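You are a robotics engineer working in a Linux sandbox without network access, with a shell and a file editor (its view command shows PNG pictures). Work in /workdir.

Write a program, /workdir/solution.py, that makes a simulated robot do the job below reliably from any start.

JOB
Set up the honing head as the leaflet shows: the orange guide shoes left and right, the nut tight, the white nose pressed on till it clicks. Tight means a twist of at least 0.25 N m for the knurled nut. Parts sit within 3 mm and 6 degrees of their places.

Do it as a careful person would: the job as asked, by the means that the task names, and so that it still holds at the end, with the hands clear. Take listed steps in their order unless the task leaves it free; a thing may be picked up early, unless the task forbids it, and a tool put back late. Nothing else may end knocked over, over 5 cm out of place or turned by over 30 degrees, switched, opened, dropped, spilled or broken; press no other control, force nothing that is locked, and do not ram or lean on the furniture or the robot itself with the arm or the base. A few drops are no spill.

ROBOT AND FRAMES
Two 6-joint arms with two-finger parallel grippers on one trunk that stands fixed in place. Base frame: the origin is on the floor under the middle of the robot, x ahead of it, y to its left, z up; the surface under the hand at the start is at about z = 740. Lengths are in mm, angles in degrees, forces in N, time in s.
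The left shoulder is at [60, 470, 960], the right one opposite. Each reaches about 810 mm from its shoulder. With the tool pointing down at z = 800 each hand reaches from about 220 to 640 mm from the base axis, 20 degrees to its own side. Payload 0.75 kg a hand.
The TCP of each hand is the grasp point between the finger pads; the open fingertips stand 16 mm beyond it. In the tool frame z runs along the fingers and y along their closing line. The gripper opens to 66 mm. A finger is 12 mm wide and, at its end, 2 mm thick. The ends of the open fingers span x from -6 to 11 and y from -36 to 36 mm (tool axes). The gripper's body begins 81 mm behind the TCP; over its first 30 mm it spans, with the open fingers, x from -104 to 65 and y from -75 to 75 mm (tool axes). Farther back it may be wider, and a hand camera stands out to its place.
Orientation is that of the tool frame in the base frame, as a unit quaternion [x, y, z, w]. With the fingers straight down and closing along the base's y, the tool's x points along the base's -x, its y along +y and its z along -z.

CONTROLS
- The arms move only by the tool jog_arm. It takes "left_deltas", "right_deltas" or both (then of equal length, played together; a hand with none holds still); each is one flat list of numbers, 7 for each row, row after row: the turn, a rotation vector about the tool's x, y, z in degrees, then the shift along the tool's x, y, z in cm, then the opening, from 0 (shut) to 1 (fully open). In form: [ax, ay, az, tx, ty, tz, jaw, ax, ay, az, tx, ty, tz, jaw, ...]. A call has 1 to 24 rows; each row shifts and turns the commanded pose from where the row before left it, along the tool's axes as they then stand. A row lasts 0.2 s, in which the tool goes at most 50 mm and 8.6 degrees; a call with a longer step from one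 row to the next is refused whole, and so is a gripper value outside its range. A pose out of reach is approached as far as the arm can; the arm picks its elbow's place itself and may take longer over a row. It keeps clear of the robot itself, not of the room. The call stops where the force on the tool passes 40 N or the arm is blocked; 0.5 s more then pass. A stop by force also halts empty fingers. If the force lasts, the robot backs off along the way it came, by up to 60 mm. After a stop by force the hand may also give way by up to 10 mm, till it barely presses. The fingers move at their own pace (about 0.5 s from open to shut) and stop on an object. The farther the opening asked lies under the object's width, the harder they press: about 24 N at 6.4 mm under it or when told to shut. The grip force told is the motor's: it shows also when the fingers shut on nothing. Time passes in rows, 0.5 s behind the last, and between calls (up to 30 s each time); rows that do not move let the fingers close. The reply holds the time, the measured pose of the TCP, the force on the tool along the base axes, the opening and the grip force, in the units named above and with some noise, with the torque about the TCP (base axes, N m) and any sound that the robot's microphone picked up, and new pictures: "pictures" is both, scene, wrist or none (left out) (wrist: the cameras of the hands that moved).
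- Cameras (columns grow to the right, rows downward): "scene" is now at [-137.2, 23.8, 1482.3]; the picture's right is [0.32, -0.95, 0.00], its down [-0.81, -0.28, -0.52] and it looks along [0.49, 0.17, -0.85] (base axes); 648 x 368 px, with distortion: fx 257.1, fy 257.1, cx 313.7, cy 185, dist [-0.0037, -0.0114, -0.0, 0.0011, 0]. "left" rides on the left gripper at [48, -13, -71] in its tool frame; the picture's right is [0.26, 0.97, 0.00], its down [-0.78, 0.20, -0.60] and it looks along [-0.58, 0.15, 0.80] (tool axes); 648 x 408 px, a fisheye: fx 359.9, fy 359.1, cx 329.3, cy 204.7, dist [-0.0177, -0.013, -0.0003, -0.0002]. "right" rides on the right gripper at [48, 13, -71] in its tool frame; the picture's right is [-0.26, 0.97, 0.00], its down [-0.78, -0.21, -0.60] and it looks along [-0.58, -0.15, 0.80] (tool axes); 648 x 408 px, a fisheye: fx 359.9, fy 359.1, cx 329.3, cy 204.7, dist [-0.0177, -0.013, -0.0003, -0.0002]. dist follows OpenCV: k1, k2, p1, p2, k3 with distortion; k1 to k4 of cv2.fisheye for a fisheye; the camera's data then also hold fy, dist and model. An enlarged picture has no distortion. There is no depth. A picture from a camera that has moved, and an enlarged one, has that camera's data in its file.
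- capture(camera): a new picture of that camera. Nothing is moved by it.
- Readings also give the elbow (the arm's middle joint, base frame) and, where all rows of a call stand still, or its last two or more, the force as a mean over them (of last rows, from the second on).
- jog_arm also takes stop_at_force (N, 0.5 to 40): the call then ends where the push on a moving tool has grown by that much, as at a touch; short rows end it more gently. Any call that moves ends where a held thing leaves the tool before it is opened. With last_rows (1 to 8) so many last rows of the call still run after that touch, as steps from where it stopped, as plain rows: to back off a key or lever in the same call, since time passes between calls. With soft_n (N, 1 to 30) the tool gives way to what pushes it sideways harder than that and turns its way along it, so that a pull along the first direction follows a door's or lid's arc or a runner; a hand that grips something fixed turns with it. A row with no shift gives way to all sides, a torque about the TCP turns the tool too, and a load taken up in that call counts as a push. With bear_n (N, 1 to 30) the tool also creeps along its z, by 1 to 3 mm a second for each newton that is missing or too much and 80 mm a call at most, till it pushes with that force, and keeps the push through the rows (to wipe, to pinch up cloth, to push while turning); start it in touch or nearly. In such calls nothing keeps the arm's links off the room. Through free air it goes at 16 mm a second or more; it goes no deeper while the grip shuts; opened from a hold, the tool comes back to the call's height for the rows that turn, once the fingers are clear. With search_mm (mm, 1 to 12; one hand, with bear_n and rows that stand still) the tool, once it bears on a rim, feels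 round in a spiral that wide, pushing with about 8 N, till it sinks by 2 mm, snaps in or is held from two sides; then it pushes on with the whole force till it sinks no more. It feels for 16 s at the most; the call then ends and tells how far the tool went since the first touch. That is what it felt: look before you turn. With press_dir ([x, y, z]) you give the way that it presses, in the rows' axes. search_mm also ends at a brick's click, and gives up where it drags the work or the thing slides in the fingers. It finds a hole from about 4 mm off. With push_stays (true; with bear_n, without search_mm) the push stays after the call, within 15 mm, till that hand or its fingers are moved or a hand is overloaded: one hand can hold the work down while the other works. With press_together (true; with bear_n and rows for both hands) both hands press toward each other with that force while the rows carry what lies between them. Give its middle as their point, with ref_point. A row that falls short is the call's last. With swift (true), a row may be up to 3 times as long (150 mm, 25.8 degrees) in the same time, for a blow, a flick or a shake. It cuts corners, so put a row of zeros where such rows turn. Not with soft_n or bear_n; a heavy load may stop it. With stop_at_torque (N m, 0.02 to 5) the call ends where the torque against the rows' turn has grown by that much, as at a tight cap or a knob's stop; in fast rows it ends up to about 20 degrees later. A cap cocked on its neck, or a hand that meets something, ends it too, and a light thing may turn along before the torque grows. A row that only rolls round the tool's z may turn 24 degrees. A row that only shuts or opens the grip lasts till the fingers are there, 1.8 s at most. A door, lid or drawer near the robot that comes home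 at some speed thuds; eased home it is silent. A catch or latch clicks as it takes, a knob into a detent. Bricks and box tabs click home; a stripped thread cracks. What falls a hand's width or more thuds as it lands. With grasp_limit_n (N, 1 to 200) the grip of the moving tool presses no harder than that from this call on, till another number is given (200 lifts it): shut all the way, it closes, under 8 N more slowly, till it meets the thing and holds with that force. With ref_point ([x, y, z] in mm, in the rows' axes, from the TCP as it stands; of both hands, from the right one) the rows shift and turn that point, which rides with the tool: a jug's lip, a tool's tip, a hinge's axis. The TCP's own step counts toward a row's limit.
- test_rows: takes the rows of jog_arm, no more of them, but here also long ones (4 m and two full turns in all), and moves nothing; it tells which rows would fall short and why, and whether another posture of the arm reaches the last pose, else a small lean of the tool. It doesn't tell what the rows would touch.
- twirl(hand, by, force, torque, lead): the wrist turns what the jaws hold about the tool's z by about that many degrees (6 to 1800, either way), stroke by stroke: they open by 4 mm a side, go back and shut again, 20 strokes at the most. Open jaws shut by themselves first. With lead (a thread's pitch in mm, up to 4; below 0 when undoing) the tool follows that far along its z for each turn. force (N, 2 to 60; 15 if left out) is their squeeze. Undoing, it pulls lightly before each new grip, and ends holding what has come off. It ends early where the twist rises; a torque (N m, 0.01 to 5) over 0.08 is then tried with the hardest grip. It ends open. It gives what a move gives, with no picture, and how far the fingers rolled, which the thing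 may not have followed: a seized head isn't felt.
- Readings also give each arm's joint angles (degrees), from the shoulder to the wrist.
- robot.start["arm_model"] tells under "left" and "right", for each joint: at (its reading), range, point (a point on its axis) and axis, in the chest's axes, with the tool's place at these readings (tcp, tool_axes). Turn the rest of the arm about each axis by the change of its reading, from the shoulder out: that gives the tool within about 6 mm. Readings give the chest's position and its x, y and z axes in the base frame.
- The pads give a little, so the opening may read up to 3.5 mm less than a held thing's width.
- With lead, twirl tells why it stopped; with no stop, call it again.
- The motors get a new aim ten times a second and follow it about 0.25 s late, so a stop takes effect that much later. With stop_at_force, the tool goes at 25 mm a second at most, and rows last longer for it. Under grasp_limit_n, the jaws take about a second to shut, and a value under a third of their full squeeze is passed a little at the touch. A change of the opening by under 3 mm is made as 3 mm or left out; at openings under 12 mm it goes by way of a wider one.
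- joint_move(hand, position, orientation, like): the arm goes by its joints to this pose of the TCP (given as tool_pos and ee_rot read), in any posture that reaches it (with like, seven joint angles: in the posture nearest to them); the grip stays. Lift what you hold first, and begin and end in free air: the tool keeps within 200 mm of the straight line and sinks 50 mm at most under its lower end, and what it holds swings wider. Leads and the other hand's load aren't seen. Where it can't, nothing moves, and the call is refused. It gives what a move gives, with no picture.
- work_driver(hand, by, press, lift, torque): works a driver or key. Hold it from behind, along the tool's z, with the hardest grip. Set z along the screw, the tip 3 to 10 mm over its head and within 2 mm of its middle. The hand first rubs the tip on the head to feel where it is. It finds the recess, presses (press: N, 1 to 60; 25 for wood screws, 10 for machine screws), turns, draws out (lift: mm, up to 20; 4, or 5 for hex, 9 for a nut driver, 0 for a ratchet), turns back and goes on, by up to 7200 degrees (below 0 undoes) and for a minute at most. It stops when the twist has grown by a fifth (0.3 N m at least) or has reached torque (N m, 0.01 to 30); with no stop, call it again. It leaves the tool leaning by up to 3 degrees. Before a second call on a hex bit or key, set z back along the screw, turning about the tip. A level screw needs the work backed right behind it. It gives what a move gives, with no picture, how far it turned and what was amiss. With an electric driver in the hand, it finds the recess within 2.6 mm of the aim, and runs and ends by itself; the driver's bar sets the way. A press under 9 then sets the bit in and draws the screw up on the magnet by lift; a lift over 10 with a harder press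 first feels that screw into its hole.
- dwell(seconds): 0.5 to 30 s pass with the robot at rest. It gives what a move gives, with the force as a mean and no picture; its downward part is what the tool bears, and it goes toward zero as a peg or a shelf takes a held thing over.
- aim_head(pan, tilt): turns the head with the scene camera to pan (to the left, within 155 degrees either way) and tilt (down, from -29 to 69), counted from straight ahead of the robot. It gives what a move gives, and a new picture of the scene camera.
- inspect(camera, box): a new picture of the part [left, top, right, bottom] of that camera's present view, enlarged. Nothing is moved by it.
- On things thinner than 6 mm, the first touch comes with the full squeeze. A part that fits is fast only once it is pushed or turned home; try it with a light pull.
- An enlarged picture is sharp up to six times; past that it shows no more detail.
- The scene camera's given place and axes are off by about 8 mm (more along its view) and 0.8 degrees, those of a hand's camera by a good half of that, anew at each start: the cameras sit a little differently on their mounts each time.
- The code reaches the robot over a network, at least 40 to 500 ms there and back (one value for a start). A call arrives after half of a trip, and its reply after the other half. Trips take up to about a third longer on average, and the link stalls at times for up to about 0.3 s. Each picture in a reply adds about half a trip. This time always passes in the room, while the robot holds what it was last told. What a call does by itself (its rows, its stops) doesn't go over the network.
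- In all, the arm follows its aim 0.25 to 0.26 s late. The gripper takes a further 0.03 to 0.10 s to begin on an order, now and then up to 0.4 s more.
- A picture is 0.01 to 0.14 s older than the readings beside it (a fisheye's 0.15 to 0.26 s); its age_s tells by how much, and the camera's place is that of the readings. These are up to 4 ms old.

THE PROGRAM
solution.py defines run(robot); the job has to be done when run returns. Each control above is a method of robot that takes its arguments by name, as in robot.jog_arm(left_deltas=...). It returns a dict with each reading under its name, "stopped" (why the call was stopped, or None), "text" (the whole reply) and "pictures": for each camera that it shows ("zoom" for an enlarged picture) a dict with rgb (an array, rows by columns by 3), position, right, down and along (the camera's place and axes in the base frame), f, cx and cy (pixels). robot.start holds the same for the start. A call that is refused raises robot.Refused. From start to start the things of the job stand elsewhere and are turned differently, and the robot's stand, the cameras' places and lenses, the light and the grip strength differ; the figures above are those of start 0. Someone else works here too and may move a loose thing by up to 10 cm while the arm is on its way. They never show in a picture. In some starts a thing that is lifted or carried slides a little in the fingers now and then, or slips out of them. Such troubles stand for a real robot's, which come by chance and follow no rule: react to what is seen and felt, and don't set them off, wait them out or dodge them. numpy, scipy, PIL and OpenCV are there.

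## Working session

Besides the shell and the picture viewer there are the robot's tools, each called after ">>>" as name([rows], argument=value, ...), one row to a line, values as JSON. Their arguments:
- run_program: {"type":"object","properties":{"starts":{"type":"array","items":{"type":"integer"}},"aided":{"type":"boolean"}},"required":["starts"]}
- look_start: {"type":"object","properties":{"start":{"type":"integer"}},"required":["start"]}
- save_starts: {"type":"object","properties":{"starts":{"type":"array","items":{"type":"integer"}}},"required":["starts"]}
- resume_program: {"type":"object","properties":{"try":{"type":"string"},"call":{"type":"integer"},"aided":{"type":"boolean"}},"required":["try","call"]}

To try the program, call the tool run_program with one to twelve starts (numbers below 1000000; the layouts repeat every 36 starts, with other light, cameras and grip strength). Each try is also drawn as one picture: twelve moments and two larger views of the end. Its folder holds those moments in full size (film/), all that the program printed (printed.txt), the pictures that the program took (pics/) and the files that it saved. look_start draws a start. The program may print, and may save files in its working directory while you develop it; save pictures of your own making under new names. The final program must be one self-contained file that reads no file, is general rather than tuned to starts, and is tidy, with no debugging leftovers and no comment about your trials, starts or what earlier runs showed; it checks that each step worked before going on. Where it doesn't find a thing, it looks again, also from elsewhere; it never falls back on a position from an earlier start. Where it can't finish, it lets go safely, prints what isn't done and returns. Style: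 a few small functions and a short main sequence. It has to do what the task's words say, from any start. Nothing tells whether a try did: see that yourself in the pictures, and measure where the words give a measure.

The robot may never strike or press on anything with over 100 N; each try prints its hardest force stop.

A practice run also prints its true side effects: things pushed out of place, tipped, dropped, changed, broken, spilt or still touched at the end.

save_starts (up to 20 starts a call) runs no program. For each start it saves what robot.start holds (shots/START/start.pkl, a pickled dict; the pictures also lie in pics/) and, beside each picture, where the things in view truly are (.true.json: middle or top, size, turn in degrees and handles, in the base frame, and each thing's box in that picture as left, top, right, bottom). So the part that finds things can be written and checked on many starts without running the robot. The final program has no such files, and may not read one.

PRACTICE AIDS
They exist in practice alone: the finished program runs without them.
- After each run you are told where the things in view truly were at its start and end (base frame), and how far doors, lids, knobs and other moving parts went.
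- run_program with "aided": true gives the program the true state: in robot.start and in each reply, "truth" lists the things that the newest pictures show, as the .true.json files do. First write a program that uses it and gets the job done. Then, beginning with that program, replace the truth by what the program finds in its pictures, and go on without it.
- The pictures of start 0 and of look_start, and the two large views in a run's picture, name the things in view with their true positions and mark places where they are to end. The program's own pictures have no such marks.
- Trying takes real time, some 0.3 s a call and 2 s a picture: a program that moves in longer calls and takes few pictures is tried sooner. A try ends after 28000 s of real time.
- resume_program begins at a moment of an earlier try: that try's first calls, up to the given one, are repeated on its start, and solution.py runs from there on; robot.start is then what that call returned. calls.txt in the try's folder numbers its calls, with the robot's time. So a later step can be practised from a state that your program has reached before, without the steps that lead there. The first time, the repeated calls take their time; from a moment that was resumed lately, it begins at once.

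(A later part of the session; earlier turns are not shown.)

```bash
cd /workdir && cat cell.py
```

```text
HEAD_VIEWS = ((0, 50), (0, 57), (14, 53), (-14, 53), (0, 44))


class Cell:
    """The robot, and what it knows about the things in front of it."""

    def __init__(self, robot):
        self.robot = robot
        self.left, self.right = self.arms = Arm(robot, "left"), Arm(robot, "right")
        self.stand = self.rack = self.holder = self.before = None
        self.parts, self.dice = make_parts(), np.random.default_rng(0)

    def things(self, *but):
        fixed = [(STAND, self.stand), (RACK, self.rack), (HOLDER, self.holder)]
        loose = [(part.shape, part.pose) for part in self.parts if part not in but]
        return [(shape, T) for shape, T in fixed + loose if T is not None and shape not in but]

    def clearance(self, hand, opening, part):
        """How near the open gripper comes to anything but the part."""
        near = [apart(a, hand, b, T) for a in (fingers_shape(round(opening)), PALM) for b, T in self.things(part)]
        x, _, z = apply(hand, PALM.cloud).T
        return min(*near, z.min() - TABLE - 6, np.maximum(x - PLATFORM_FRONT, z - PLATFORM_TOP).min() - 10)

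    def ease(self, arm, part, T, grip):
        """How easily a hand gets at a part that lies at T; below zero it comes too near something."""
        hand = T @ grip
        way = [hand, hand @ shift(z=-90), shift(z=45) @ hand]
        room = arm.room(*way)
        if room < 0:
            return room - 100
        return min(room, *[1.5 * self.clearance(at, part.opening(grip), part) - 3 for at in way], 20)

    def travel(self, arm, goal, load=None):
        """Go up, across and down. A load is carried no higher than it needs to be."""
        def clear(hand):
            near = [apart(load.shape, hand @ arm.held, *thing) for thing in self.things(load)]
            return min(*near, self.clearance(hand, arm.width, load), load.shape.lowest(hand @ arm.held) - TABLE) > 10
        start, stride = arm.hand, 20 if load else 35
        for height in range(40, 251, 15) if load else [210]:
            A, B = (arm.within_reach(shift(z=max(lift, TABLE + height - T[2, 3])) @ T)
                    for T, lift in ((start, 0), (goal, 15 if load else 0)))
            via = [A, *arm.detour(A, B), B]
            if load and all(clear(shift(z=-12) @ T) for leg in zip(via, via[1:]) for T in rows_between(*leg, 15)):
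                break
        for T in via:
            if all(size(gap(T, end)[:3]) > 6 or size(gap(T, end)[3:]) > 0.1 for end in (start, goal)):
                arm.move(T, stride, hold=0)
        arm.move(goal, stride)

    def park(self, arm):
        side = np.sign(arm.shoulder[1])
        goal = aim(-10 * side, 0, [280, 440 * side, TABLE + 210])
        if size(arm.hand[:3, 3] - goal[:3, 3]) > 40:
            self.travel(arm, goal)

    def overview(self, pan, tilt):
        """The table as the head sees it, with the arms out of the way."""
        for arm in self.arms:
            self.park(arm)
        view = self.robot.aim_head(pan=pan, tilt=tilt)["pictures"]["scene"]
        half = view["f"] * np.array([0.46, 0.28])
        centre = np.array([view["cx"], view["cy"]])
        box = [int(x) for x in np.r_[centre - half, centre + half]]
        return Picture(self.robot.inspect(camera="scene", box=box)["pictures"]["zoom"])

    def scan(self, view=HEAD_VIEWS[0]):
        """See where the rings, the nut and the nose stand on the table now; gives the picture."""
        picture = self.overview(*view)
        for part in self.parts:
            def accept(T):
                free = all(apart(part.shape, shift(z=3) @ T, *thing) > -3 for thing in self.things(part))
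                return part.has_colour(picture, T) and free
            T = search(picture, part.shape, accept=accept) if part.colour and not part.seated else None
            if T is not None:
                part.pose = T
        return picture

    def viewpoints(self, place, part):
        """Two poses of a hand, far apart, from which its camera sees most of a place."""
        points, views = place + np.r_[circle(8, 6), circle(24, 6)], []
        for arm, azimuth, tilt in product(self.arms, range(-135, 136, 15), (0, 12, 24, 36)):
            T = aim(azimuth, tilt, place) @ shift(x=32, z=-125)
            if arm.room(T) > 5 and self.clearance(T, 66, part) > 20:
                eye = (T @ arm.eye)[:3, 3]
                hidden = [shape.hides(apply(inv(at), eye), apply(inv(at), points), 0) for shape, at in self.things(part)]
                views.append((np.any(hidden, axis=0).mean() + 0.003 * tilt + 0.06 * self.dice.random(), azimuth, arm, T))
        views.sort(key=lambda view: view[0])
        return [view[2:] for view in views[:1] + [view for view in views if abs(view[1] - views[0][1]) >= 60][:1]]

    def find(self, part):
        """Look for a part that has slipped or been moved, wherever the table has changed; False if it isn't found."""
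        last = part.middle
        places = sorted(changes(self.before, self.scan()), key=lambda place: size(place - last))[:4]
        for place in (part.middle, last):
            if all(size((place - other)[:2]) > 25 for other in places):
                places.append(np.r_[place[:2], TABLE])
        if size((last - self.stand[:3, 3])[:2]) < 100:
            places.append(apply(self.stand, [0, 0, BODY_TOP]))
        finds = []
        views = [(k, place, *view) for place in places for k, view in enumerate(self.viewpoints(place, part))]
        for _, place, arm, goal in sorted(views, key=lambda view: view[0]):
            self.park(self.other(arm))
            arm.jaw = 66
            self.travel(arm, goal)
            self.orient(arm, place)
            finds.append(spot(arm.picture([place], 80), part, place, self.things(part)))
            if finds[-1][1] > (0.68 if part.round else 0.88):
                break
        T, sureness = best(finds)
        if sureness > 0.5:
            part.pose = part.twins(T)[0]
        return sureness > 0.5

    def other(self, arm):
        return self.right if arm is self.left else self.left

    def orient(self, arm, place):
        """Learn where the hand truly is from the rack or the holder, if one is by the place that it looks at."""
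        for shape, T in ((RACK, self.rack), (HOLDER, self.holder)):
            if shape.distance(apply(inv(T), [np.r_[place[:2], TABLE]])) < 25:
                return arm.sight(arm.picture([np.r_[place[:2], TABLE + 24]], 85), shape, T, self.things(shape))
        return False

    def view(self, arm, points):
        """A picture of the stand and of some points by it, which also tells where the hand truly is; or None."""
        picture, other = arm.picture([*points, apply(self.stand, [0, 0, 60])], 42), self.other(arm)
        picture.cover += [(fingers_shape(other.width), other.hand), (PALM, other.hand)]
        firm = [part for part in self.parts if part.seated and part.round and part.shape is not SPRING]
        head = Assembly([(STAND, np.eye(4))] + [(part.shape, part.seat) for part in firm])
        return picture if arm.sight(picture, head, self.stand, self.things(STAND, *firm)) else None

    def match(self, picture, part, guess, about, information, radius):
        """The part's pose within radius of a guess, and its score; a stone's colour has to show."""
        others = self.things(part)
        T, score = locate([picture], part.shape, guess, about, information, radius, others,
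                          depths=(-radius / 2, 0, radius / 2))
        return T, score + 0.4 * min(0, paint(picture, part, T, others))

    def look(self, arm, part, radius):
        """See where a part that isn't in the hand lies."""
        picture = arm.picture(part.ends(part.pose), part.width / 2 + radius + 10)
        information = part.belief(part.pose, radius / 2, *((1, 5) if lean(part.pose) < 4 else (5, 8)))
        T, score = self.match(picture, part, part.pose, part.middle, information, radius)
        if score < 0.48:
            raise Trouble(f"the {part.name} isn't where it was")
        part.pose = T

    def fit_held(self, picture, arm, part):
        """The pose of the part in an arm's fingers, where it may have slid or swung; None if it doesn't show."""
        hand, fits = arm.hand, []
        for swings, radius in (((0,), 5), ((-24, -12, 0, 12, 24), 14), ((-60, -48, -36, 36, 48, 60), 14)):
            guesses = [hand @ pitch(swing) @ arm.held for swing in swings]
            fits += [self.match(picture, part, T, hand[:3, 3], part.belief(T, radius / 2, 3, 3), radius) for T in guesses]
            T, score = best(fits)
            if score > (0.6 if part.round else 0.7):
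                break
        return T if score > 0.5 else None

    def look_held(self, arm, part):
        """See how the part sits in the fingers; False if it doesn't show there."""
        T = self.fit_held(arm.picture(part.ends(arm.hand @ arm.held), part.width / 2 + 15), arm, part)
        if T is not None:
            arm.held, part.pose = inv(arm.hand) @ T, T
        return T is not None

    def watch(self, part):
        """Measure the part in the left hand against the stand, with both hands' cameras."""
        left, fits = self.left, []
        for arm in self.arms:
            part.pose = left.hand @ left.held
            picture = self.view(arm, part.ends(part.pose))
            T = self.fit_held(picture, left, part) if picture else None
            if T is not None:
                fits.append((picture, T))
                left.held = inv(left.hand) @ fuse(fits, part.tip)
        if not fits:
            raise Trouble(f"the {part.name} isn't seen over the stand")
        part.pose = left.hand @ left.held

    def beside(self, azimuth, distance, tilt, height):
        """A pose of a hand that faces the stand from some distance."""
        return shift(*self.stand[:3, 3]) @ spin(azimuth) @ aim(0, tilt, [-distance, 0, height])

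    def vantage(self, lefts):
        """Bring the right hand's camera to where it sees the stand and is clear of these poses of the left hand."""
        def merit(view):
            azimuth, distance = view
            T = self.beside(azimuth, distance, 25, 200)
            near = min(apart(a, T, b, hand) for a in (PALM, fingers_shape(66))
                       for b in (PALM, fingers_shape(40)) for hand in lefts)
            return min(near - 25, 2 * self.right.room(T) - 10, 0) - 0.05 * distance - 0.05 * abs(azimuth - 60), T
        self.right.jaw = 66
        goal, _ = best(merit(view)[::-1] for view in product((45, 60, 75, 90, 105), (125, 150, 175, 200)))
        self.travel(self.right, goal @ shift(z=-30))
        self.right.move(goal)

    def height_over_seat(self, part, arms):
        """How far over its seat the part is seen to stand on the stand; None if it isn't seen there."""
        seat = part.pose = self.stand @ part.seat
        pictures = [picture for picture in (self.view(arm, part.ends(seat)) for arm in arms) if picture]
        others = self.things(part)
        guesses = [shift(z=z) @ seat for z in np.arange(0, part.entry - part.seat[2, 3] + 2, 2)]
        T, score = best(refine(pictures, part.shape, T, T, T[:3, 3], part.belief(T, 1, 2, 2), others, (3, 2, 1))
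                        for T in guesses)
        if score < (0.45 if part.round else 0.58) or sum(paint(p, part, T, others) for p in pictures) < -0.2:
            return None
        part.pose = T
        return T[2, 3] - seat[2, 3]
```

```bash
cd /workdir && cat work.py
```

```text
UPRIGHT_TILTS = (25, 30, 35), (0, 10, 18, 40, 45, 50, 55, -10, -20, -30, -40, -45)
FLAT_TILTS = (65, 75, 90, 105, 120, 130, -55, -65, -75, -90, -105, -120, -130)


def survey(cell):
    """Find the fixtures and the parts, and where the hands' cameras truly are."""
    for arm in cell.arms:
        cell.park(arm)
        arm.calibrate()
    for view in HEAD_VIEWS:
        picture = cell.overview(*view)
        fixtures = [search(picture, shape, range(-2 * step, 3 * step, step))
                    for shape, step in ((STAND, 10), (RACK, 5), (HOLDER, 10))]
        if all(T is not None for T in fixtures):
            break
    else:
        raise Trouble("the stand, the rack and the holder aren't all found")
    cell.stand, cell.rack, cell.holder = fixtures
    face = [(-9.3, y, z) for y in (-2, 0, 2) for z in (30, 40, 50)]
    pockets = sorted((cell.rack @ shift(y=y, z=4) for y in POCKETS),
                     key=lambda T: -np.divide(*picture.colour(apply(T, face))[:2]))
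    holes = [cell.holder @ shift(y=y, z=4) @ spin(89) for y in HOLES[::-1]]
    for part, T in zip(cell.parts[1:], pockets + holes):
        part.pose = part.home = T
    for view in HEAD_VIEWS:
        cell.scan(view)
        if all(part.pose is not None for part in cell.parts):
            break
    else:
        raise Trouble("the rings, the nut and the nose aren't all found")
    cell.travel(cell.left, cell.beside(BEARING, 38, 20, 215))
    cell.vantage([cell.left.hand])
    for arm in cell.arms:
        cell.view(arm, apply(cell.stand, [[0, 0, 30], [0, 0, 110]]))


def pick(cell, arm, part, grip):
    """Take a part, looking at it again and again as the hand comes nearer."""
    cell.park(cell.other(arm))
    arm.jaw = part.opening(grip)
    cell.travel(arm, part.pose @ grip @ shift(z=-90))
    slotted = lean(part.twins(part.pose)[0]) < 35 and any(
        apart(part.shape, part.pose, *thing) < 0 for thing in ((RACK, cell.rack), (HOLDER, cell.holder)))
    sighted = cell.orient(arm, part.middle)
    cell.look(arm, part, 8 if slotted and sighted else 25)
    arm.move(part.pose @ grip @ shift(z=-36))
    cell.look(arm, part, 6)
    arm.move(shift(z=10) @ part.pose @ grip)
    arm.settle(shift(z=9) @ part.pose @ grip, 1.2, 3)
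    arm.lower(part.pose @ grip, 3.5)
    cell.look(arm, part, 4)
    arm.settle(part.pose @ grip, 1.0, 1.5)
    held = inv(arm.hand) @ part.pose
    arm.grip(0)
    if not -4.5 < arm.width - part.across(grip) < 1.5:
        raise Trouble(f"the fingers missed the {part.name}")
    arm.held = held
    if slotted:
        arm.rise(shift(z=30) @ arm.hand, 6)
    arm.move(shift(z=20 if slotted else 35) @ arm.hand, stride=8)
    if not cell.look_held(arm, part):
        raise Trouble(f"the {part.name} isn't seen in the fingers")


def release(arm, opening):
    arm.unload()
    arm.grip(opening)
    arm.held = None
    arm.rise(shift(z=12) @ arm.hand, 6)
    arm.move(shift(z=40) @ arm.hand, 15)


def over(cell, part, z, held=None):
    """The left hand's pose that holds the part over its seat, at a height over the table."""
    grip = inv(cell.left.held if held is None else held)
    T = cell.stand @ shift(z=z - part.seat[2, 3]) @ part.seat
    if part.round:
        T = T @ spin(BEARING - heading((T @ grip)[:, 2]))
    return T @ grip


def seat_grips(cell, part):
    """The grips with which the left hand can bring the part to its seat."""
    def room(grip):
        return min(10, cell.left.room(*[over(cell, part, part.entry + z, inv(grip)) for z in (35, 0, -25)]))
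    if part.round:
        return [part.grip(turn, 30) for turn in range(0, 360, 15)]
    grips = [part.grip(turn, tilt) for turn in range(0, 360, 90) for tilt in (25, 30, 35, 40)]
    return [max(grips, key=lambda grip: room(grip) + 0.1 * lean(grip))]


def easiest(cell, part, T, tilts):
    """The arm, the pose of the part and the grip that get at it most easily, and how easily."""
    ways = [(arm, twin, grip) for twin in part.twins(T) for grip in part.grips(twin, tilts) for arm in cell.arms
            if tilts is FLAT_TILTS or PALM.lowest(grip) > 12.5]
    return max(((way, cell.ease(way[0], part, *way[1:]) + 0.05 * (lean(way[2]) - 150)) for way in ways),
               key=lambda pair: pair[1], default=(None, -200))


def free_place(cell, arm, part):
    """Where an arm can stand the part that it holds for the left hand to take; failing that, lay it for a better grip."""
    grip, grips = inv(arm.held), seat_grips(cell, part)
    roll = heading(grip[:, 2]) if part.round else 90 * round(heading(grip[:, 2]) / 90)
    spots = sorted(product(range(280, 480, 25), range(-270, 131, 25)), key=lambda xy: size(np.subtract(xy, (370, -20))))
    spots = [np.r_[xy, TABLE] for xy in spots
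             if min(apart(part.shape, shift(*xy, TABLE), *thing) for thing in cell.things(part)) > 40]
    lying = pitch(90) @ spin(-roll)
    for attitude, places, next_ease in ((np.eye(4), spots, lambda T: max(cell.ease(cell.left, part, T, g) for g in grips)),
                                        (lying, spots[::4], lambda T: easiest(cell, part, T, (50, -45))[1]),
                                        (lying, spots, lambda T: 20)):
        for place in places:
            poses = [part.resting(spin(yaw) @ attitude, place) for yaw in range(0, 360, 15)]
            poses = [(T, cell.ease(arm, part, T, grip)) for T in poses if lean(T @ grip) > 121]
            T, ease = best((T, min(ease, next_ease(T))) for T, ease in poses if ease > 6)
            if ease > 6:
                return T
    raise Trouble(f"there is no free place for the {part.name}")


def set_down(cell, arm, part):
    """Put the part that is in the hand on the table, at a free place."""
    cell.park(cell.other(arm))
    place = free_place(cell, arm, part)
    cell.travel(arm, shift(z=25) @ place @ inv(arm.held), part)
    cell.look_held(arm, part)
    goal = place @ inv(arm.held)
    arm.move(shift(z=10) @ goal)
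    if arm.lower(shift(z=-18) @ goal, 2.5, arm.held[:3, 3]):
        raise Trouble(f"the table isn't felt under the {part.name}")
    part.pose = shift(*gap(place, arm.hand @ arm.held)[:2]) @ place
    release(arm, part.opening(inv(arm.held), 10))


def fetch(cell, part):
    """Get the part into the left hand, after standing it where that hand can take it if need be."""
    grips = seat_grips(cell, part)
    for _ in range(5):
        T = part.pose = part.twins(part.pose)[0]
        grip, ease = best((grip, cell.ease(cell.left, part, T, grip) - 0.02 * abs(heading((T @ grip)[:, 2]) - BEARING))
                          for grip in grips)
        if ease > 3 and lean(T) < 15:
            return pick(cell, cell.left, part, grip)
        ways = []
        for tilts in (*UPRIGHT_TILTS, FLAT_TILTS):
            ways.append(easiest(cell, part, T, tilts))
            if ways[-1][1] > 2:
                break
        way, ease = best(ways)
        if ease < -10:
            break
        arm, part.pose, grip = way
        pick(cell, arm, part, grip)
        set_down(cell, arm, part)
    raise Trouble(f"the hands can't get at the {part.name}")


def thread(cell, part):
    """Bring the part that is in the left hand over its seat, and its lower end down past the rim."""
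    left, entry = cell.left, part.entry
    top = max([NECK_TOP] + [other.seat[2, 3] + other.shape.height for other in cell.parts if other.seated])
    off_neck = shift(*3 * unit(cell.stand[:3, :2] @ part.seat[:2, 3]))
    cell.travel(left, off_neck @ over(cell, part, top + 20), part)
    cell.vantage([over(cell, part, entry + z) for z in (50, 0, -35)])
    cell.watch(part)
    for attempt in range(10):
        left.move(off_neck @ over(cell, part, np.clip(part.pose[2, 3] - TABLE + 5, entry + 9, top + 12)))
        left.lower(off_neck @ over(cell, part, entry + 7), 6, apply(left.held, part.tip))
        cell.watch(part)
        tip = apply(left.held, part.tip)
        nudge = shift(*polar(0.25 * max(attempt - 2, 0) ** 0.8, 137 * attempt)[0])
        left.settle(nudge @ over(cell, part, entry + 6), 1.5, 3, tip)
        left.lower(nudge @ over(cell, part, entry + 2), 3, tip)
        left.settle(nudge @ over(cell, part, entry + 1.8), 0.35, 1.3, tip)
        left.lower(nudge @ over(cell, part, entry - 5.5), 2.5, tip)
        cell.watch(part)
        off = apply(inv(cell.stand @ part.seat) @ part.pose, part.tip) - part.tip
        if size(off[:2]) < 2.5 and off[2] + part.seat[2, 3] < entry - 3 and lean(part.pose) < 6:
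            return
    raise Trouble(f"the {part.name} doesn't go in")


def let_down(cell, part):
    """Lower the threaded part as far as the fingers can go along, and let it go."""
    left = cell.left
    opening = part.opening(inv(left.held), 5)
    lowest = THREAD_TOP - 1 if part.shape is NUT else part.seat[2, 3] + 1
    depth = next((z for z in np.arange(lowest, part.entry) if cell.clearance(over(cell, part, z), opening, part) > 2.5),
                 part.entry)
    left.lower(over(cell, part, depth), 6, apply(left.held, part.tip), 10)
    release(left, opening)


def inspect_seat(cell, part):
    """Look from two sides how far over its seat the part stands; None if it isn't there."""
    left, aside = cell.left, cell.beside(BEARING, 80, 20, 185)
    left.jaw = 66
    if size(left.hand[:3, 3] - aside[:3, 3]) > 150:
        cell.travel(left, aside)
    else:
        left.move(aside)
    if size((cell.right.hand - cell.stand)[:2, 3]) > 230:
        cell.vantage([shift(z=z) @ cell.beside(BEARING, 0, 25, 110) for z in (-60, 0, 80)] + [aside])
    return cell.height_over_seat(part, cell.arms)


def press(cell, part, force):
    """Push the part down by its top, with the edge of the shut fingertips."""
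    left, edge = cell.left, [5, 0, 0]
    top = apply(part.pose, part.shape.cloud[part.shape.cloud[:, 2] > part.shape.height - 0.3])
    point = top[np.argmax(top[:, 2])] if part.shape in (BLACK, RED, NUT) else top.mean(0)
    goal = aim(BEARING, 25, point) @ shift(*np.negative(edge))
    left.grip(0)
    cell.travel(left, shift(z=14) @ goal)
    cell.view(left, [point])
    left.settle(shift(z=4) @ goal, 0.8, 2, edge)
    left.lower(shift(z=-4) @ goal, 2.5, edge)
    left.jog([], 20, bear_n=force, soft_n=3, press_dir=(-left.read[2, :3]).tolist())
    left.jog(rows_between(left.command, shift(z=40 + 2 * force) @ left.command, 15))
    left.move(shift(z=max(0, TABLE + 200 - left.hand[2, 3])) @ left.hand)


def wrench(arm, way):
    """Turn on a seated nut in small steps along the way; gives the greatest twist that is felt."""
    peak = 0
    for A, B in zip(way, way[1:]):
        arm.jog([arm.reading_for(B) @ inv(arm.reading_for(A)) @ arm.command])
        peak = max(peak, arm.roll_torque)
        if peak > 0.55:
            break
    return peak


def tighten(cell, nut):
    """Run the nut down its thread, a quarter turn with each grip, and pull it tight."""
    left, z, stiff, peak = cell.left, THREAD_TOP, False, 0

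    def arc(start, end, step):
        return [cell.beside(azimuth, 0, 32, z + 5.5) for azimuth in np.arange(start, end + step / 2, step)]
    cell.park(cell.right)
    left.jaw = 54
    cell.travel(left, shift(z=15) @ arc(5, 5, 1)[0])
    for stroke in range(30):
        height = cell.height_over_seat(nut, [left])
        if height is not None:
            z = np.clip(RING_TOP + height + 0.3, RING_TOP, z + 0.3)
        left.settle(arc(5, 5, 1)[0], 1.5, 1.5)
        left.grip(0)
        if abs(left.width - nut.width) > 4:
            raise Trouble("the fingers missed the nut")
        if z < RING_TOP + 1.5 and (stiff or stroke > 19):
            peak = wrench(left, arc(5, -47, -4))
        else:
            try:
                left.sweep(arc(-2.5, -85, -7.5), stop_at_torque=0.3)
                stiff = False
            except Stopped:
                stiff = True
        left.grip(54)
        if peak > 0.35:
            left.move(shift(z=70) @ left.hand, 15)
            return
        left.sweep(arc(heading(left.hand[:, 2]) + 7.5, 0, 7.5) + arc(5, 5, 1))
    raise Trouble("the nut doesn't get tight")


def drive_home(cell, part):
    """See that the part on the stand is home, and press it there if it isn't. The nut is home on its thread."""
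    limit = 2.2 + (THREAD_TOP - RING_TOP if part.shape is NUT else 0)
    for force in (20, 25, 30, None) if part.shape is NOSE else (5, 10, 15, None):
        height = inspect_seat(cell, part)
        if height is None:
            raise Trouble(f"the {part.name} isn't seen on the stand")
        clicked = any("snap" in sound or "click" in sound for sound in cell.left.heard)
        if height < limit and (clicked or part.shape is not NOSE):
            return
        if force:
            press(cell, part, force)
    raise Trouble(f"the {part.name} doesn't go home")


def let_go(cell, part):
    """Put down what a hand still holds, and draw the hands up."""
    for arm in cell.arms:
        try:
            if arm.held is not None:
                part.pose = arm.hand @ arm.held
                arm.jog([], 3)
                if arm.width > 4:
                    set_down(cell, arm, part)
        except Trouble:
            if arm.width > 4:
                arm.lower(shift(z=TABLE - arm.hand[2, 3]) @ arm.hand, 6)
        arm.held = None
        arm.grip(min(66, arm.width + 12))
        arm.jog(rows_between(arm.command, shift(z=max(0, TABLE + 190 - arm.hand[2, 3])) @ arm.command, 20))


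def recover(cell, part):
    """After a slip or a miss, see where the part has got to; True if it is on the stand."""
    let_go(cell, part)
    last, hidden = part.pose, part.shape is SPRING
    by_stand = size((part.middle - cell.stand[:3, 3])[:2]) < 60
    if by_stand and not hidden and inspect_seat(cell, part) is not None:
        return True
    part.pose = last
    if cell.find(part):
        return False
    if by_stand and hidden:
        return True
    raise Trouble(f"the {part.name} isn't found")


def mount(cell, part):
    """Put one part in its place. The spring can't be seen there; the cone's height tells that it is in."""
    cell.before = cell.scan()
    for attempt in range(8):
        try:
            if attempt == 0 or not recover(cell, part):
                fetch(cell, part)
                cell.left.heard.clear()
                thread(cell, part)
                let_down(cell, part)
            if part.shape is not SPRING:
                drive_home(cell, part)
            if part.shape is NUT:
                tighten(cell, part)
            part.pose, part.seated = cell.stand @ part.seat, True
            return
        except Trouble as trouble:
            print(f"At the {part.name}: {trouble}.")
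    let_go(cell, part)
    raise Trouble(f"the {part.name} can't be put in its place")


def run(robot):
    cell = Cell(robot)
    try:
        survey(cell)
        for part in cell.parts:
            mount(cell, part)
    except Trouble as trouble:
        print(f"Giving up: {trouble}.")
    missing = [part.name for part in cell.parts if not part.seated]
    print("Not fitted: " + ", ".join(missing) if missing else "The honing head is set up.")
    for arm in cell.arms:
        with suppress(Trouble):
            cell.park(arm)
```

```bash
cd /workdir && cat arm.py dbg.py e28.py
```

```text
PLAY = np.radians([0.28, 0.85, 0.5, 0.1, 0.13, 0.32])
JITTER = np.radians([0.08, 0.13, 0.22, 0.25, 0.25, 0.25])
MOUNT = shift(2, 0, 16.3)
TOUCH = 5.5
BEARING = -40
SCATTER = np.r_[np.zeros((1, 3)), np.random.default_rng(0).normal(size=(1500, 3))]


class Trouble(Exception):
    """A step didn't work."""


class Stopped(Trouble):
    """The robot ended a move early."""


def rows_between(A, B, stride):
    way = gap(A, B)
    n = int(max(size(way[:3]) / stride, np.degrees(size(way[3:])) / 8)) + 1
    return [moved(A, way * (i + 1) / n) for i in range(n)]


class Arm:
    """One arm. Poses are true poses of the hand: the point midway between the fingertips."""

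    JOINTS = [0, 1, 3, 4, 5, 6]

    def __init__(self, robot, side):
        self.robot, self.side = robot, side
        model, chest = robot.start["arm_model"][side], np.array(robot.start["chest position"])
        self.rest = np.array(model["at"])[self.JOINTS]
        self.limits = np.array(model["range"])[self.JOINTS]
        self.points = np.array(model["point"])[self.JOINTS] + chest
        self.axes = np.array(model["axis"])[self.JOINTS]
        self.tool = pose(ortho(np.array(model["tool_axes"]).T), model["tcp"] + chest)
        self.shoulder = self.points[1]
        self.heard = []
        self.note(robot.start)
        self.lens = robot.start["pictures"][side]
        self.wrist = inv(camera_pose(self.lens)) @ self.read
        self.eye = inv(self.wrist @ MOUNT)
        self.command, self.slack, self.jaw = self.read, np.zeros(6), 66.0
        self.bias = np.zeros(12)
        self.doubt = np.diag(np.r_[np.radians([1, 1, 1, 2, 2.5, 4]), 10, 10, 6, np.radians([1, 1, 1])] ** 2)
        self.last_sight, self.held = self.read, None

    def note(self, reply):
        self.reply = reply
        self.read = pose(Rotation.from_quat(reply[self.side + "_ee_rot"]).as_matrix(),
                         reply[self.side + "_tool_pos"])
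        self.joints = np.array(reply[self.side + "_joint angles"])[self.JOINTS]
        self.width = reply[self.side + "_grip_width"]
        self.heard += [line for line in reply["text"].splitlines() if line.startswith("heard")]
        self.push = (reply.get(self.side + "_mean force") or reply[self.side + "_wrist_force"])[2]
        self.roll_torque = -self.read[:3, 2] @ reply[self.side + "_moment"]

    def forward(self, joints):
        """The hand's pose by the arm's model, and how it changes with each joint."""
        T, axes, points = np.eye(4), [], []
        for axis, point, angle in zip(self.axes, self.points, np.radians(joints - self.rest)):
            axes.append(T[:3, :3] @ axis)
            points.append(apply(T, point))
            T = T @ twist(np.r_[0, 0, 0, axis * angle], point)
        T = T @ self.tool @ MOUNT
        return T, np.c_[np.cross(axes, T[:3, 3] - points), axes].T

    def solve(self, goal, joints):
        """Joint angles for a hand pose, and by how many degrees they keep off limits and singularities."""
        scale = np.array([1, 1, 1, 200, 200, 200])
        for _ in range(30):
            T, J = self.forward(joints)
            miss, J = gap(T, goal) * scale, J * scale[:, None]
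            if size(miss) < 0.1:
                room = np.minimum(joints - self.limits[:, 0], self.limits[:, 1] - joints).min()
                return joints, min(room, joints[2] - 21, joints[4] - 8)
            step = np.degrees(np.linalg.solve(J.T @ J + 4 * np.eye(6), J.T @ miss))
            joints = np.clip(joints + step * min(1, 20 / np.abs(step).max()), *self.limits.T)
        return joints, -size(miss) - 20

    def posture(self, goal):
        """Like solve, but whatever the arm's present posture."""
        goal = shift(*-self.bias[6:9]) @ goal
        way = goal[:3, 3] - 216 * goal[:3, 2] - self.shoulder
        if size(way) > 612:
            return self.joints, 612 - size(way) - 20
        waist = self.rest[0] + self.axes[0, 2] * (heading(way) - heading(self.points[4] - self.shoulder))
        roll = (heading(goal[:, 1]) - 90 - heading(way) + 180) % 360 - 180
        return self.solve(goal, np.array([waist, 35, 75, 0, 60, -roll * self.axes[0, 2]]))

    def room(self, *goals):
        """By how many degrees the joints keep off limits and singularities at all these poses."""
        return min(self.posture(goal)[1] for goal in goals)

    def detour(self, A, B):
        """Poses to pass on a wide turn from A to B, so that each joint goes the way that it can."""
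        a, b = self.posture(A)[0], self.posture(B)[0]
        if np.abs(a - b).max() < 100 and size(gap(A, B)[3:]) < 1.8:
            return []
        poses = [(self.forward(a + t * (b - a))[0], A[2, 3] + t * (B[2, 3] - A[2, 3])) for t in (0.25, 0.5, 0.75)]
        return [self.within_reach(shift(z=z - T[2, 3]) @ T) for T, z in poses]

    def within_reach(self, goal):
        """The goal, drawn toward the shoulder as far as the arm needs."""
        inward = np.r_[polar(5, heading(self.shoulder - goal[:3, 3]))[0], 0]
        while size(goal[:3, 3] - 216 * goal[:3, 2] - self.bias[6:9] - self.shoulder) > 592 and size((goal[:3, 3] - self.shoulder)[:2]) > 300:
            goal = shift(*inward) @ goal
        return goal

    def slopes(self, joints):
        return np.c_[self.forward(joints)[1], np.eye(6)]

    @property
    def hand(self):
        return moved(self.read @ MOUNT, self.slopes(self.joints) @ self.bias)

    def reading_for(self, goal):
        """What the motors read when the hand truly is at goal."""
        joints = self.solve(goal, self.joints)[0]
        return moved(goal, -self.slopes(joints) @ self.bias) @ inv(MOUNT)

    def jog(self, path, hold=2, **options):
        """Send the commanded tool through the given poses, a row each, and keep track of the joints' play."""
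        joints, hand, poses = self.joints, self.read @ MOUNT, [self.command] + path
        steps = np.array([gap(A, B) for A, B in zip(poses, path)] + [np.zeros(6)] * hold)
        rows = [[*np.degrees(step[3:] @ T[:3, :3]), *step[:3] @ T[:3, :3] / 10, self.jaw / 66]
                for step, T in zip(steps, poses + poses[-1:] * hold)]
        for first in range(0, len(rows), 24):
            deltas = np.round(rows[first:first + 24], 5).ravel().tolist()
            try:
                self.note(self.robot.jog_arm(**{self.side + "_deltas": deltas}, **options))
            except self.robot.Refused as refusal:
                raise Trouble(f"a move of the {self.side} hand was refused: {refusal}") from refusal
            if self.reply["stopped"]:
                self.command, self.slack = self.read, np.zeros(6)
                raise Stopped(self.reply["stopped"])
        J = self.forward(self.joints)[1]
        turns = [np.linalg.solve(J, gap(A @ MOUNT, B @ MOUNT)) for A, B in zip(poses, path)]
        if np.abs(steps[:, 3:]).max() < 1e-6 and np.abs(steps).sum() < 40:
            turned = np.radians(self.joints - joints)
            turned += np.linalg.pinv(J[:3]) @ (gap(hand, self.read @ MOUNT)[:3] - J[:3] @ turned)
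            lag = self.slack + sum(turns) - turned
            sure = (turned * np.sign(lag) > JITTER) | (np.abs(lag) > PLAY)
            self.slack = lag - 0.7 * sure * (lag - np.sign(lag) * PLAY)
            self.command = poses[-1]
        else:
            for turn in turns:
                self.slack = np.clip(self.slack + turn, -PLAY, PLAY)
            self.command = self.ideal()
        return self.reply

    def ideal(self):
        return moved(self.read @ MOUNT, self.forward(self.joints)[1] @ self.slack) @ inv(MOUNT)

    def line(self, target, stride):
        path, joints = rows_between(self.command, target, stride), self.joints
        for T in path:
            joints, room = self.solve(T @ MOUNT, joints)
            if room < -6:
                raise Trouble(f"the {self.side} hand can't reach {T[:3, 3].round()}")
        return path

    def move(self, goal, stride=35, hold=2):
        """Go straight to a pose through free air, to within a few millimetres."""
        self.command, goal = self.ideal(), self.reading_for(goal) @ MOUNT
        J = self.forward(self.solve(goal, self.joints)[0])[1]
        turns = np.linalg.solve(J, gap(self.read @ MOUNT, goal))
        slack = np.clip(self.slack + 8 * turns, -PLAY, PLAY)
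        return self.jog(self.line(moved(goal, J @ slack) @ inv(MOUNT), stride), hold)

    def sweep(self, goals, **options):
        """Go through poses that lie a row apart."""
        self.command, path = self.ideal(), []
        joints, slack, last = self.joints, self.slack, self.read @ MOUNT
        for goal in goals:
            goal = self.reading_for(goal) @ MOUNT
            joints = self.solve(goal, joints)[0]
            J = self.forward(joints)[1]
            slack = np.clip(slack + 2 * np.linalg.solve(J, gap(last, goal)), -PLAY, PLAY)
            path.append(moved(goal, J @ slack) @ inv(MOUNT))
            last = goal
        steps = zip([self.command] + path, path)
        return self.jog([T for A, B in steps for T in rows_between(A, B, 35)], **options)

    def creep(self, way, point=(0, 0, 0)):
        """Shift a point that rides with the hand by a short way, allowing for the joints' play."""
        J = self.forward(self.joints)[1]
        effect = J[:3] + np.cross(J[3:].T, self.hand[:3, :3] @ point).T
        drive, step = np.linalg.inv(J)[:, :3], np.array(way, float)
        for radius in (10, 4, 1.5, 0.5, 0.15):
            steps = step + radius * SCATTER
            lag, cost = self.slack + steps @ drive.T, 0.001 * (steps ** 2).sum(1)
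            cost += 0.15 * (np.degrees(steps @ drive[2]) ** 2)
            for doubt, weight in ((-0.4, 0.3), (-0.1, 1), (0.2, 0.1)):
                far = PLAY * (1 + doubt)
                turns = lag - np.clip(lag, -np.where(self.slack > 0, far, PLAY), np.where(self.slack > 0, PLAY, far))
                cost += weight * ((turns @ effect.T - way) ** 2 @ [1, 1, 0.3])
            step = steps[np.argmin(cost)]
        self.jog([shift(*step * part) @ self.command for part in (0.5, 1)])

    def miss(self, goal, point):
        return apply(goal, point) - apply(self.hand, point)

    def settle(self, goal, across=1.0, height=1.5, point=(0, 0, 0)):
        """Bring a point that rides with the hand to where goal has it, through free air."""
        for _ in range(8):
            miss = self.miss(goal, point)
            if size(miss[:2]) < across and abs(miss[2]) < height:
                return True
            if self.push > TOUCH:
                break
            self.creep(miss, point)
        return False

    def lower(self, goal, stride, point=(0, 0, 0), force=TOUCH):
        """Sink to the goal's height, keeping over it; False if something holds the hand up before."""
        for _ in range(int(12 - 1.5 * self.miss(goal, point)[2] / stride)):
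            miss = self.miss(goal, point)
            if miss[2] > -0.8:
                return True
            if self.push > force:
                break
            self.creep([*np.clip(miss[:2], -2, 2), np.clip(miss[2], -stride, -1.5)], point)
        return False

    def rise(self, goal, stride):
        """Rise to the goal's height, keeping under it."""
        for _ in range(12):
            miss = self.miss(goal, (0, 0, 0))
            if miss[2] > 1.5:
                self.creep([*np.clip(miss[:2], -2, 2), min(miss[2], stride)])

    def unload(self):
        """Take back the push that the hand has built up."""
        for _ in range(4):
            if self.push > TOUCH - 1:
                self.jog(rows_between(self.command, shift(z=1.6 * (self.push - 1)) @ self.command, 30))

    def grip(self, width, force=200):
        self.jaw = width
        self.jog([], 1, grasp_limit_n=force)

    def picture(self, points, margin):
        """An enlarged picture of some points and of what lies within margin (mm) of them."""
        v = apply(inv(self.hand @ self.eye), points)
        off = np.arctan2(np.hypot(v[:, :1], v[:, 1:2]), v[:, 2:])
        pixels = [self.lens["cx"], self.lens["cy"]] + self.lens["f"] * off * unit(v[:, :2])
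        border = self.lens["f"] * margin / np.linalg.norm(v, axis=1, keepdims=True)
        frame = np.array([648, 408])
        low = np.clip((pixels - border).min(0), 0, frame - 60)
        high = np.clip((pixels + border).max(0), low + 60, frame)
        box = [int(x) for x in (*low, *high)]
        picture = Picture(self.robot.inspect(camera=self.side, box=box)["pictures"]["zoom"])
        self.read = picture.T @ self.wrist
        picture.T = self.hand @ self.eye
        picture.cover = [(fingers_shape(self.width), self.hand)]
        return picture

    def calibrate(self):
        """Find where the camera sits, from how it sees the fingertips."""
        for width, turn in ((30, 0), (40, 30), (22, -60), (34, 15)):
            self.grip(width)
            self.move(self.hand @ spin(turn))
            picture = self.picture(apply(self.hand, [[0, 0, -10]]), 36)
            (fingers, hand), picture.cover = picture.cover[0], []
            guesses = [shift(*depth * picture.T[:3, 2]) @ hand for depth in (-8, 0, 8)]
            seen, score = best(locate([picture], fingers, T, T[:3, 3], belief(6, 0.5), 18) for T in guesses)
            if score > 0.7:
                self.eye = inv(seen) @ picture.T
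                return
        raise Trouble(f"the {self.side} camera doesn't make out its fingers")

    def sight(self, picture, shape, place, others=()):
        """Learn from a fixed thing in a new picture where the hand truly is; corrects the picture too."""
        way = gap(self.last_sight, self.read)
        far = min(1, size(way[:3]) / 250 + size(way[3:]) / 2 + 0.04)
        doubt = self.doubt + np.diag(np.r_[np.zeros(6), [5 * far] * 3, [np.radians(0.7 * far)] * 3] ** 2)
        H, hand = self.slopes(self.joints), self.hand
        spread = H @ doubt @ H.T
        radius, angle = (2.5 * np.sqrt(np.diag(spread)[k:k + 3].max()) for k in (0, 3))
        turns = (0, -4, 4, -8, 8) if angle > 0.08 else (0,)
        for depths in ((0,), (-radius / 2, 0, radius / 2)):
            seen, score = locate([picture], shape, place, hand[:3, 3], np.linalg.inv(spread),
                                 np.clip(radius, 2 + 3 * len(depths), 40), others, turns, depths)
            if score > 0.62:
                break
        else:
            return False
        gain = doubt @ H.T @ np.linalg.inv(spread)
        self.bias = self.bias + gain @ gap(hand, place @ inv(seen) @ hand)
        self.doubt = doubt - gain @ (spread - np.linalg.inv(belief(0.3, 0.2))) @ gain.T
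        self.last_sight = self.read
        change = place @ inv(seen)
        picture.T = change @ picture.T
        picture.cover[0] = (picture.cover[0][0], change @ hand)
        return True


import time, pickle, os
import builtins
_out = open('log.txt', 'w', buffering=1)
say = builtins.print
def print(*a): builtins.print(*a, file=_out)
np.set_printoptions(precision=2, suppress=True, linewidth=200)
_locate, _count = locate, [0]
def overlay(pic, items):
    im = (255 * (pic.rgb / 255) ** 0.7).astype(np.uint8)
    for (shape, T, others), c in zip(items, [(255, 0, 255), (0, 255, 255), (255, 255, 0)] * 5):
        P, _ = pic.visible(shape, T, others)
        for u in pic.project(apply(T, P))[0] if len(P) else []:
            cv2.circle(im, tuple(int(a) for a in np.round(u * 16)), 13, c, -1, cv2.LINE_AA, 4)
    return im
def locate(pictures, shape, guess, about, information, radius, others=(), turns=(0,), depths=(0,)):
    t = time.process_time()
    T, score = _locate(pictures, shape, guess, about, information, radius, others, turns, depths)
    _count[0] += 1
    name = next((k for k, v in globals().items() if v is shape), 'HEAD' if isinstance(shape, Assembly) else '?')
    print(f'  L{_count[0]} {name} s={score:.2f} r={radius:.0f} d={apply(T @ inv(guess), about) - about} w={np.degrees(gap(guess, T)[3:])} {time.process_time() - t:.1f}s')
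    pickle.dump(dict(name=name, T=T, guess=guess, members=[(next(k for k, v in globals().items() if v is a), b) for a, b in getattr(shape, 'members', [])], pics=[dict(T=p.T, k=p.k, h=int(p.rgb.sum()), cover=[(getattr(a, 'width', None), b) for a, b in p.cover]) for p in pictures],
                     others=[(next(k for k, v in globals().items() if v is a), b) for a, b in others]), open(f'L{_count[0]:03d}.pkl', 'wb'))
    for k, pic in enumerate(pictures):
        cv2.imwrite(f'L{_count[0]:03d}{"abc"[k]}.jpg', overlay(pic, [(shape, T, others)])[..., ::-1], [1, 88])
    return T, score
_jog = Arm.jog
VERBOSE = [False]
LOG = []
def jog(self, path, hold=2, **options):
    c0, r0, s0 = self.command, self.read, self.slack
    try: r = _jog(self, path, hold, **options)
    except Stopped as e:
        print(f"    {self.side[0]} #{self.robot.n} STOPPED at {self.hand[:3, 3].round(1)} F {self.reply[self.side + '_wrist_force']} w {self.width}", e); raise
    for l in r['text'].splitlines():
        if l.startswith('heard'): print('   HEARD', self.robot.n, l)
    c = (path or [c0])[-1]
    LOG.append(dict(side=self.side, t=r['t'], c0=c0, c=c, r0=r0, read=self.read, q=self.joints, s0=s0, n=len(path), F=r[self.side + '_wrist_force'], M=r[self.side + '_moment'], w=self.width))
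    if r['stopped'] or VERBOSE[0]:
        print(f"    {self.side[0]} #{self.robot.n} at {self.hand[:3, 3].round(1)} cmd {gap(c0, c)[:3].round(1)} s {(self.slack / PLAY).round(1)} F {r[self.side + '_wrist_force']} {self.push} w {self.width}", r['stopped'] or '')
    return r
Arm.jog = jog
_settle = Arm.settle
def settle(self, goal, *a, **k):
    t = self.reply['t']; n = self.robot.n
    ok = _settle(self, goal, *a, **k)
    g = gap(self.hand, goal)
    print(f"  settle {self.side[0]} {ok} calls {self.robot.n - n} #{self.robot.n} miss {g[:3]} {np.degrees(g[3:]).round(1)} q {self.joints.round()}")
    return ok
Arm.settle = settle
_lower = Arm.lower
def lower(self, goal, *a, **k):
    n = self.robot.n
    ok = _lower(self, goal, *a, **k)
    g = gap(self.hand, goal)
    print(f"  lower {self.side[0]} {ok} calls {self.robot.n - n} #{self.robot.n} miss {g[:3]} {np.degrees(g[3:]).round(1)} push {self.push}")
    return ok
Arm.lower = lower
class Counting:
    def __init__(s, robot): s._r = robot; s.n = 0; s.start = robot.start; s.Refused = robot.Refused; s.truth = {}
    def __getattr__(s, name):
        def f(**k):
            s.n += 1
            r = getattr(s._r, name)(**k); s.last = r
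            return r
        return f
def truth(robot, name):
    t = robot.start['truth']
    return [x for x in (t if isinstance(t, list) else t['things']) if x['name'] == name]
def plain(o):
    return {k: v for k, v in o.__dict__.items() if v is None or isinstance(v, (np.ndarray, float, int, bool, str))}
def checkpoint(cell, tag):
    st = {k: v for k, v in cell.robot.start.items() if k != 'pictures'}
    st['pictures'] = {k: {a: b for a, b in v.items() if a != 'rgb'} for k, v in cell.robot.start['pictures'].items()}
    d = dict(n=cell.robot.n, start=st, cell=plain(cell), arms=[plain(a) for a in cell.arms], parts=[plain(p) for p in cell.parts])
    pickle.dump(d, open(f'ck_{tag}.pkl', 'wb')); print('CHECKPOINT', tag, 'call', cell.robot.n, 't', cell.robot.last['t'] if 't' in cell.robot.last else '')
def restore(robot, blob):
    import base64, zlib
    d = pickle.loads(zlib.decompress(base64.b64decode(blob)))
    now = robot.start; robot.start = d['start']; robot.n = d['n']
    cell = Cell(robot); cell.__dict__.update(d['cell'])
    for a, s in zip(cell.arms, d['arms']): a.__dict__.update(s); a.reply = now
    for q, p in zip(cell.parts, d['parts']):
        q.pose, q.fixture, q.seated = p['pose'], p['fixture'], p['seated']
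    return cell
_init, _k = Picture.__init__, [0]
def init(self, data):
    _init(self, data); self.k = _k[0]; _k[0] += 1
Picture.__init__ = init
_fs = fingers_shape
def fingers_shape(width):
    s = _fs(width); s.width = width; return s

import traceback
def desc(T): return f"{T[:3,3].round(1)} az {heading(T[:,2]):.0f} t {180-lean(T):.0f} {'low' if T[2,0]<0 else 'up'}"
CELL = [None]
def traced(f, before=None, after=None):
    def g(*a, **k):
        n = CELL[0].robot.n if CELL[0] else 0
        if before: print(f'>{f.__name__} #{n}', before(*a, **k))
        t = time.process_time()
        r = f(*a, **k)
        if after: print(f'<{f.__name__} #{CELL[0].robot.n}', after(r, *a, **k), f'{time.process_time() - t:.0f}s')
        return r
    return g
pick = traced(pick, lambda c, a, p, g: f"{p.name} {a.side} part {p.middle.round(1)} lean {lean(p.pose):.0f} hand {desc(p.pose @ g)} g{180 - lean(g):.0f} e{c.ease(a, p, p.pose, g):.0f}",
              lambda r, c, a, p, g: f"w {a.width} F {a.reply[a.side + '_grasp_force']} held {inv(a.held)[:3, 3]} {np.degrees(gap(g, inv(a.held))[3:])}")
free_place = traced(free_place, None, lambda T, c, a, p: f"{T[:3, 3].round()} lean {lean(T):.0f} hand {desc(T @ inv(a.held))}")
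set_down = traced(set_down, None, lambda r, c, a, p: p.middle)
thread = traced(thread, lambda c, p: p.name, lambda r, c, p: '')
press = traced(press, lambda c, p, f: f"{p.name} {f}")
wrench = traced(wrench, None, lambda r, a, w: f"{r:.2f}")
Cell.height_over_seat = traced(Cell.height_over_seat, None, lambda r, c, p, arms: f"{p.name} {r} {gap(c.stand @ p.seat, p.pose)[:3]} lean {lean(p.pose):.1f}")
def _w(r, c, p):
    g = gap(c.stand @ p.seat, p.pose); return f"{apply(inv(c.stand @ p.seat) @ p.pose, p.tip) - p.tip - [0, 0, p.entry - p.seat[2, 3]]} {np.degrees(g[3:5])}"
Cell.watch = traced(Cell.watch, None, _w)
Cell.find = traced(Cell.find, lambda c, p: f"{p.name} {p.middle}", lambda r, c, p: f"{r} {p.middle} lean {lean(p.pose):.0f}")
Cell.scan = traced(Cell.scan, None, lambda r, c, *a: [None if p.pose is None else p.pose[:2, 3].round().tolist() for p in c.parts if p.colour and not p.seated])
changes = traced(changes, None, lambda r, a, b: [p[:2].round().tolist() for p in r])
def _s(r, picture, part, place, others):
    _count[0] += 1; T = r[0]
    cv2.imwrite(f'S{_count[0]:03d}.jpg', overlay(picture, [(part.shape, T, others)])[..., ::-1], [1, 88])
    pickle.dump(dict(k=CELL[0].parts.index(part), place=place, home=part.home, T=T, pics=[dict(T=picture.T, k=picture.k, h=int(picture.rgb.sum()), cover=[(getattr(a, 'width', None), b) for a, b in picture.cover])],
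                     others=[(next(k for k, v in globals().items() if v is a), b) for a, b in others]), open(f'S{_count[0]:03d}.pkl', 'wb'))
    return f"S{_count[0]} place {place.round()} sure {r[1]:.2f} at {apply(T, part.shape.middle).round()} lean {lean(T):.0f}"
spot = traced(spot, None, _s)
_mount = mount
def mount(cell, part):
    print('MOUNT', part.name, cell.robot.n); _mount(cell, part); checkpoint(cell, f'done{cell.parts.index(part)}')
_cinit = Cell.__init__
def cinit(self, robot):
    CELL[0] = self; _cinit(self, robot)
Cell.__init__ = cinit
_run = run
def run(robot):
    VERBOSE[0] = True
    try: _run(Counting(robot))
    except Exception:
        print('CRASH', traceback.format_exc()); raise
    finally:
        _out.flush(); say(''.join(l for l in open('log.txt') if l.startswith(('At the', 'Giving', 'Not fitted', 'The honing', 'FORCED'))), 'calls', CELL[0].robot.n)

# dev only: forced drops
MODE = {}
_jog2, NOW = Arm.jog, dict(part=None, left=0, p=0)
def jog2(self, path, hold=2, **options):
    r = _jog2(self, path, hold, **options)
    part = NOW['part']
    if self.held is not None and NOW['left'] and path and self.width > 4 and part.shape.lowest(self.hand @ self.held) > TABLE + 22 and DICE[0].random() < NOW['p']:
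        NOW['left'] -= 1; NOW['p'] = 0.07
        print(f'FORCED drop of {part.name} #{self.robot.n} at {apply(self.hand @ self.held, part.shape.middle).round()}')
        self.jaw = min(66, self.width + 6); _jog2(self, [], 3); self.jaw = 0; _jog2(self, [], 1)
        self.command, self.slack = self.read, np.zeros(6)
        raise Stopped('forced')
    return r
Arm.jog = jog2
DICE = [None]
_mount2 = mount
def mount(cell, part):
    key = round(cell.robot.start['left_tool_pos'][0], 1)
    if DICE[0] is None: DICE[0] = np.random.default_rng(int(key * 10) + SEED)
    k = cell.parts.index(part)
    if k not in MODE[key]: return
    NOW.update(part=part, left=MODE[key][k], p=0.4)
    try: _mount2(cell, part)
    except Trouble as t:
        print('Giving up on', part.name, t)
    NOW['left'] = 0
SEED = 0
ROUND, STONES = {0: 2, 7: 2, 8: 2, 9: 2, 10: 2, 11: 2}, {0: 0, 1: 2, 2: 1, 3: 1, 4: 1, 5: 1, 6: 2}
MODE.update({338.0: ROUND, 329.7: ROUND, 329.2: STONES, 324.1: STONES})
```

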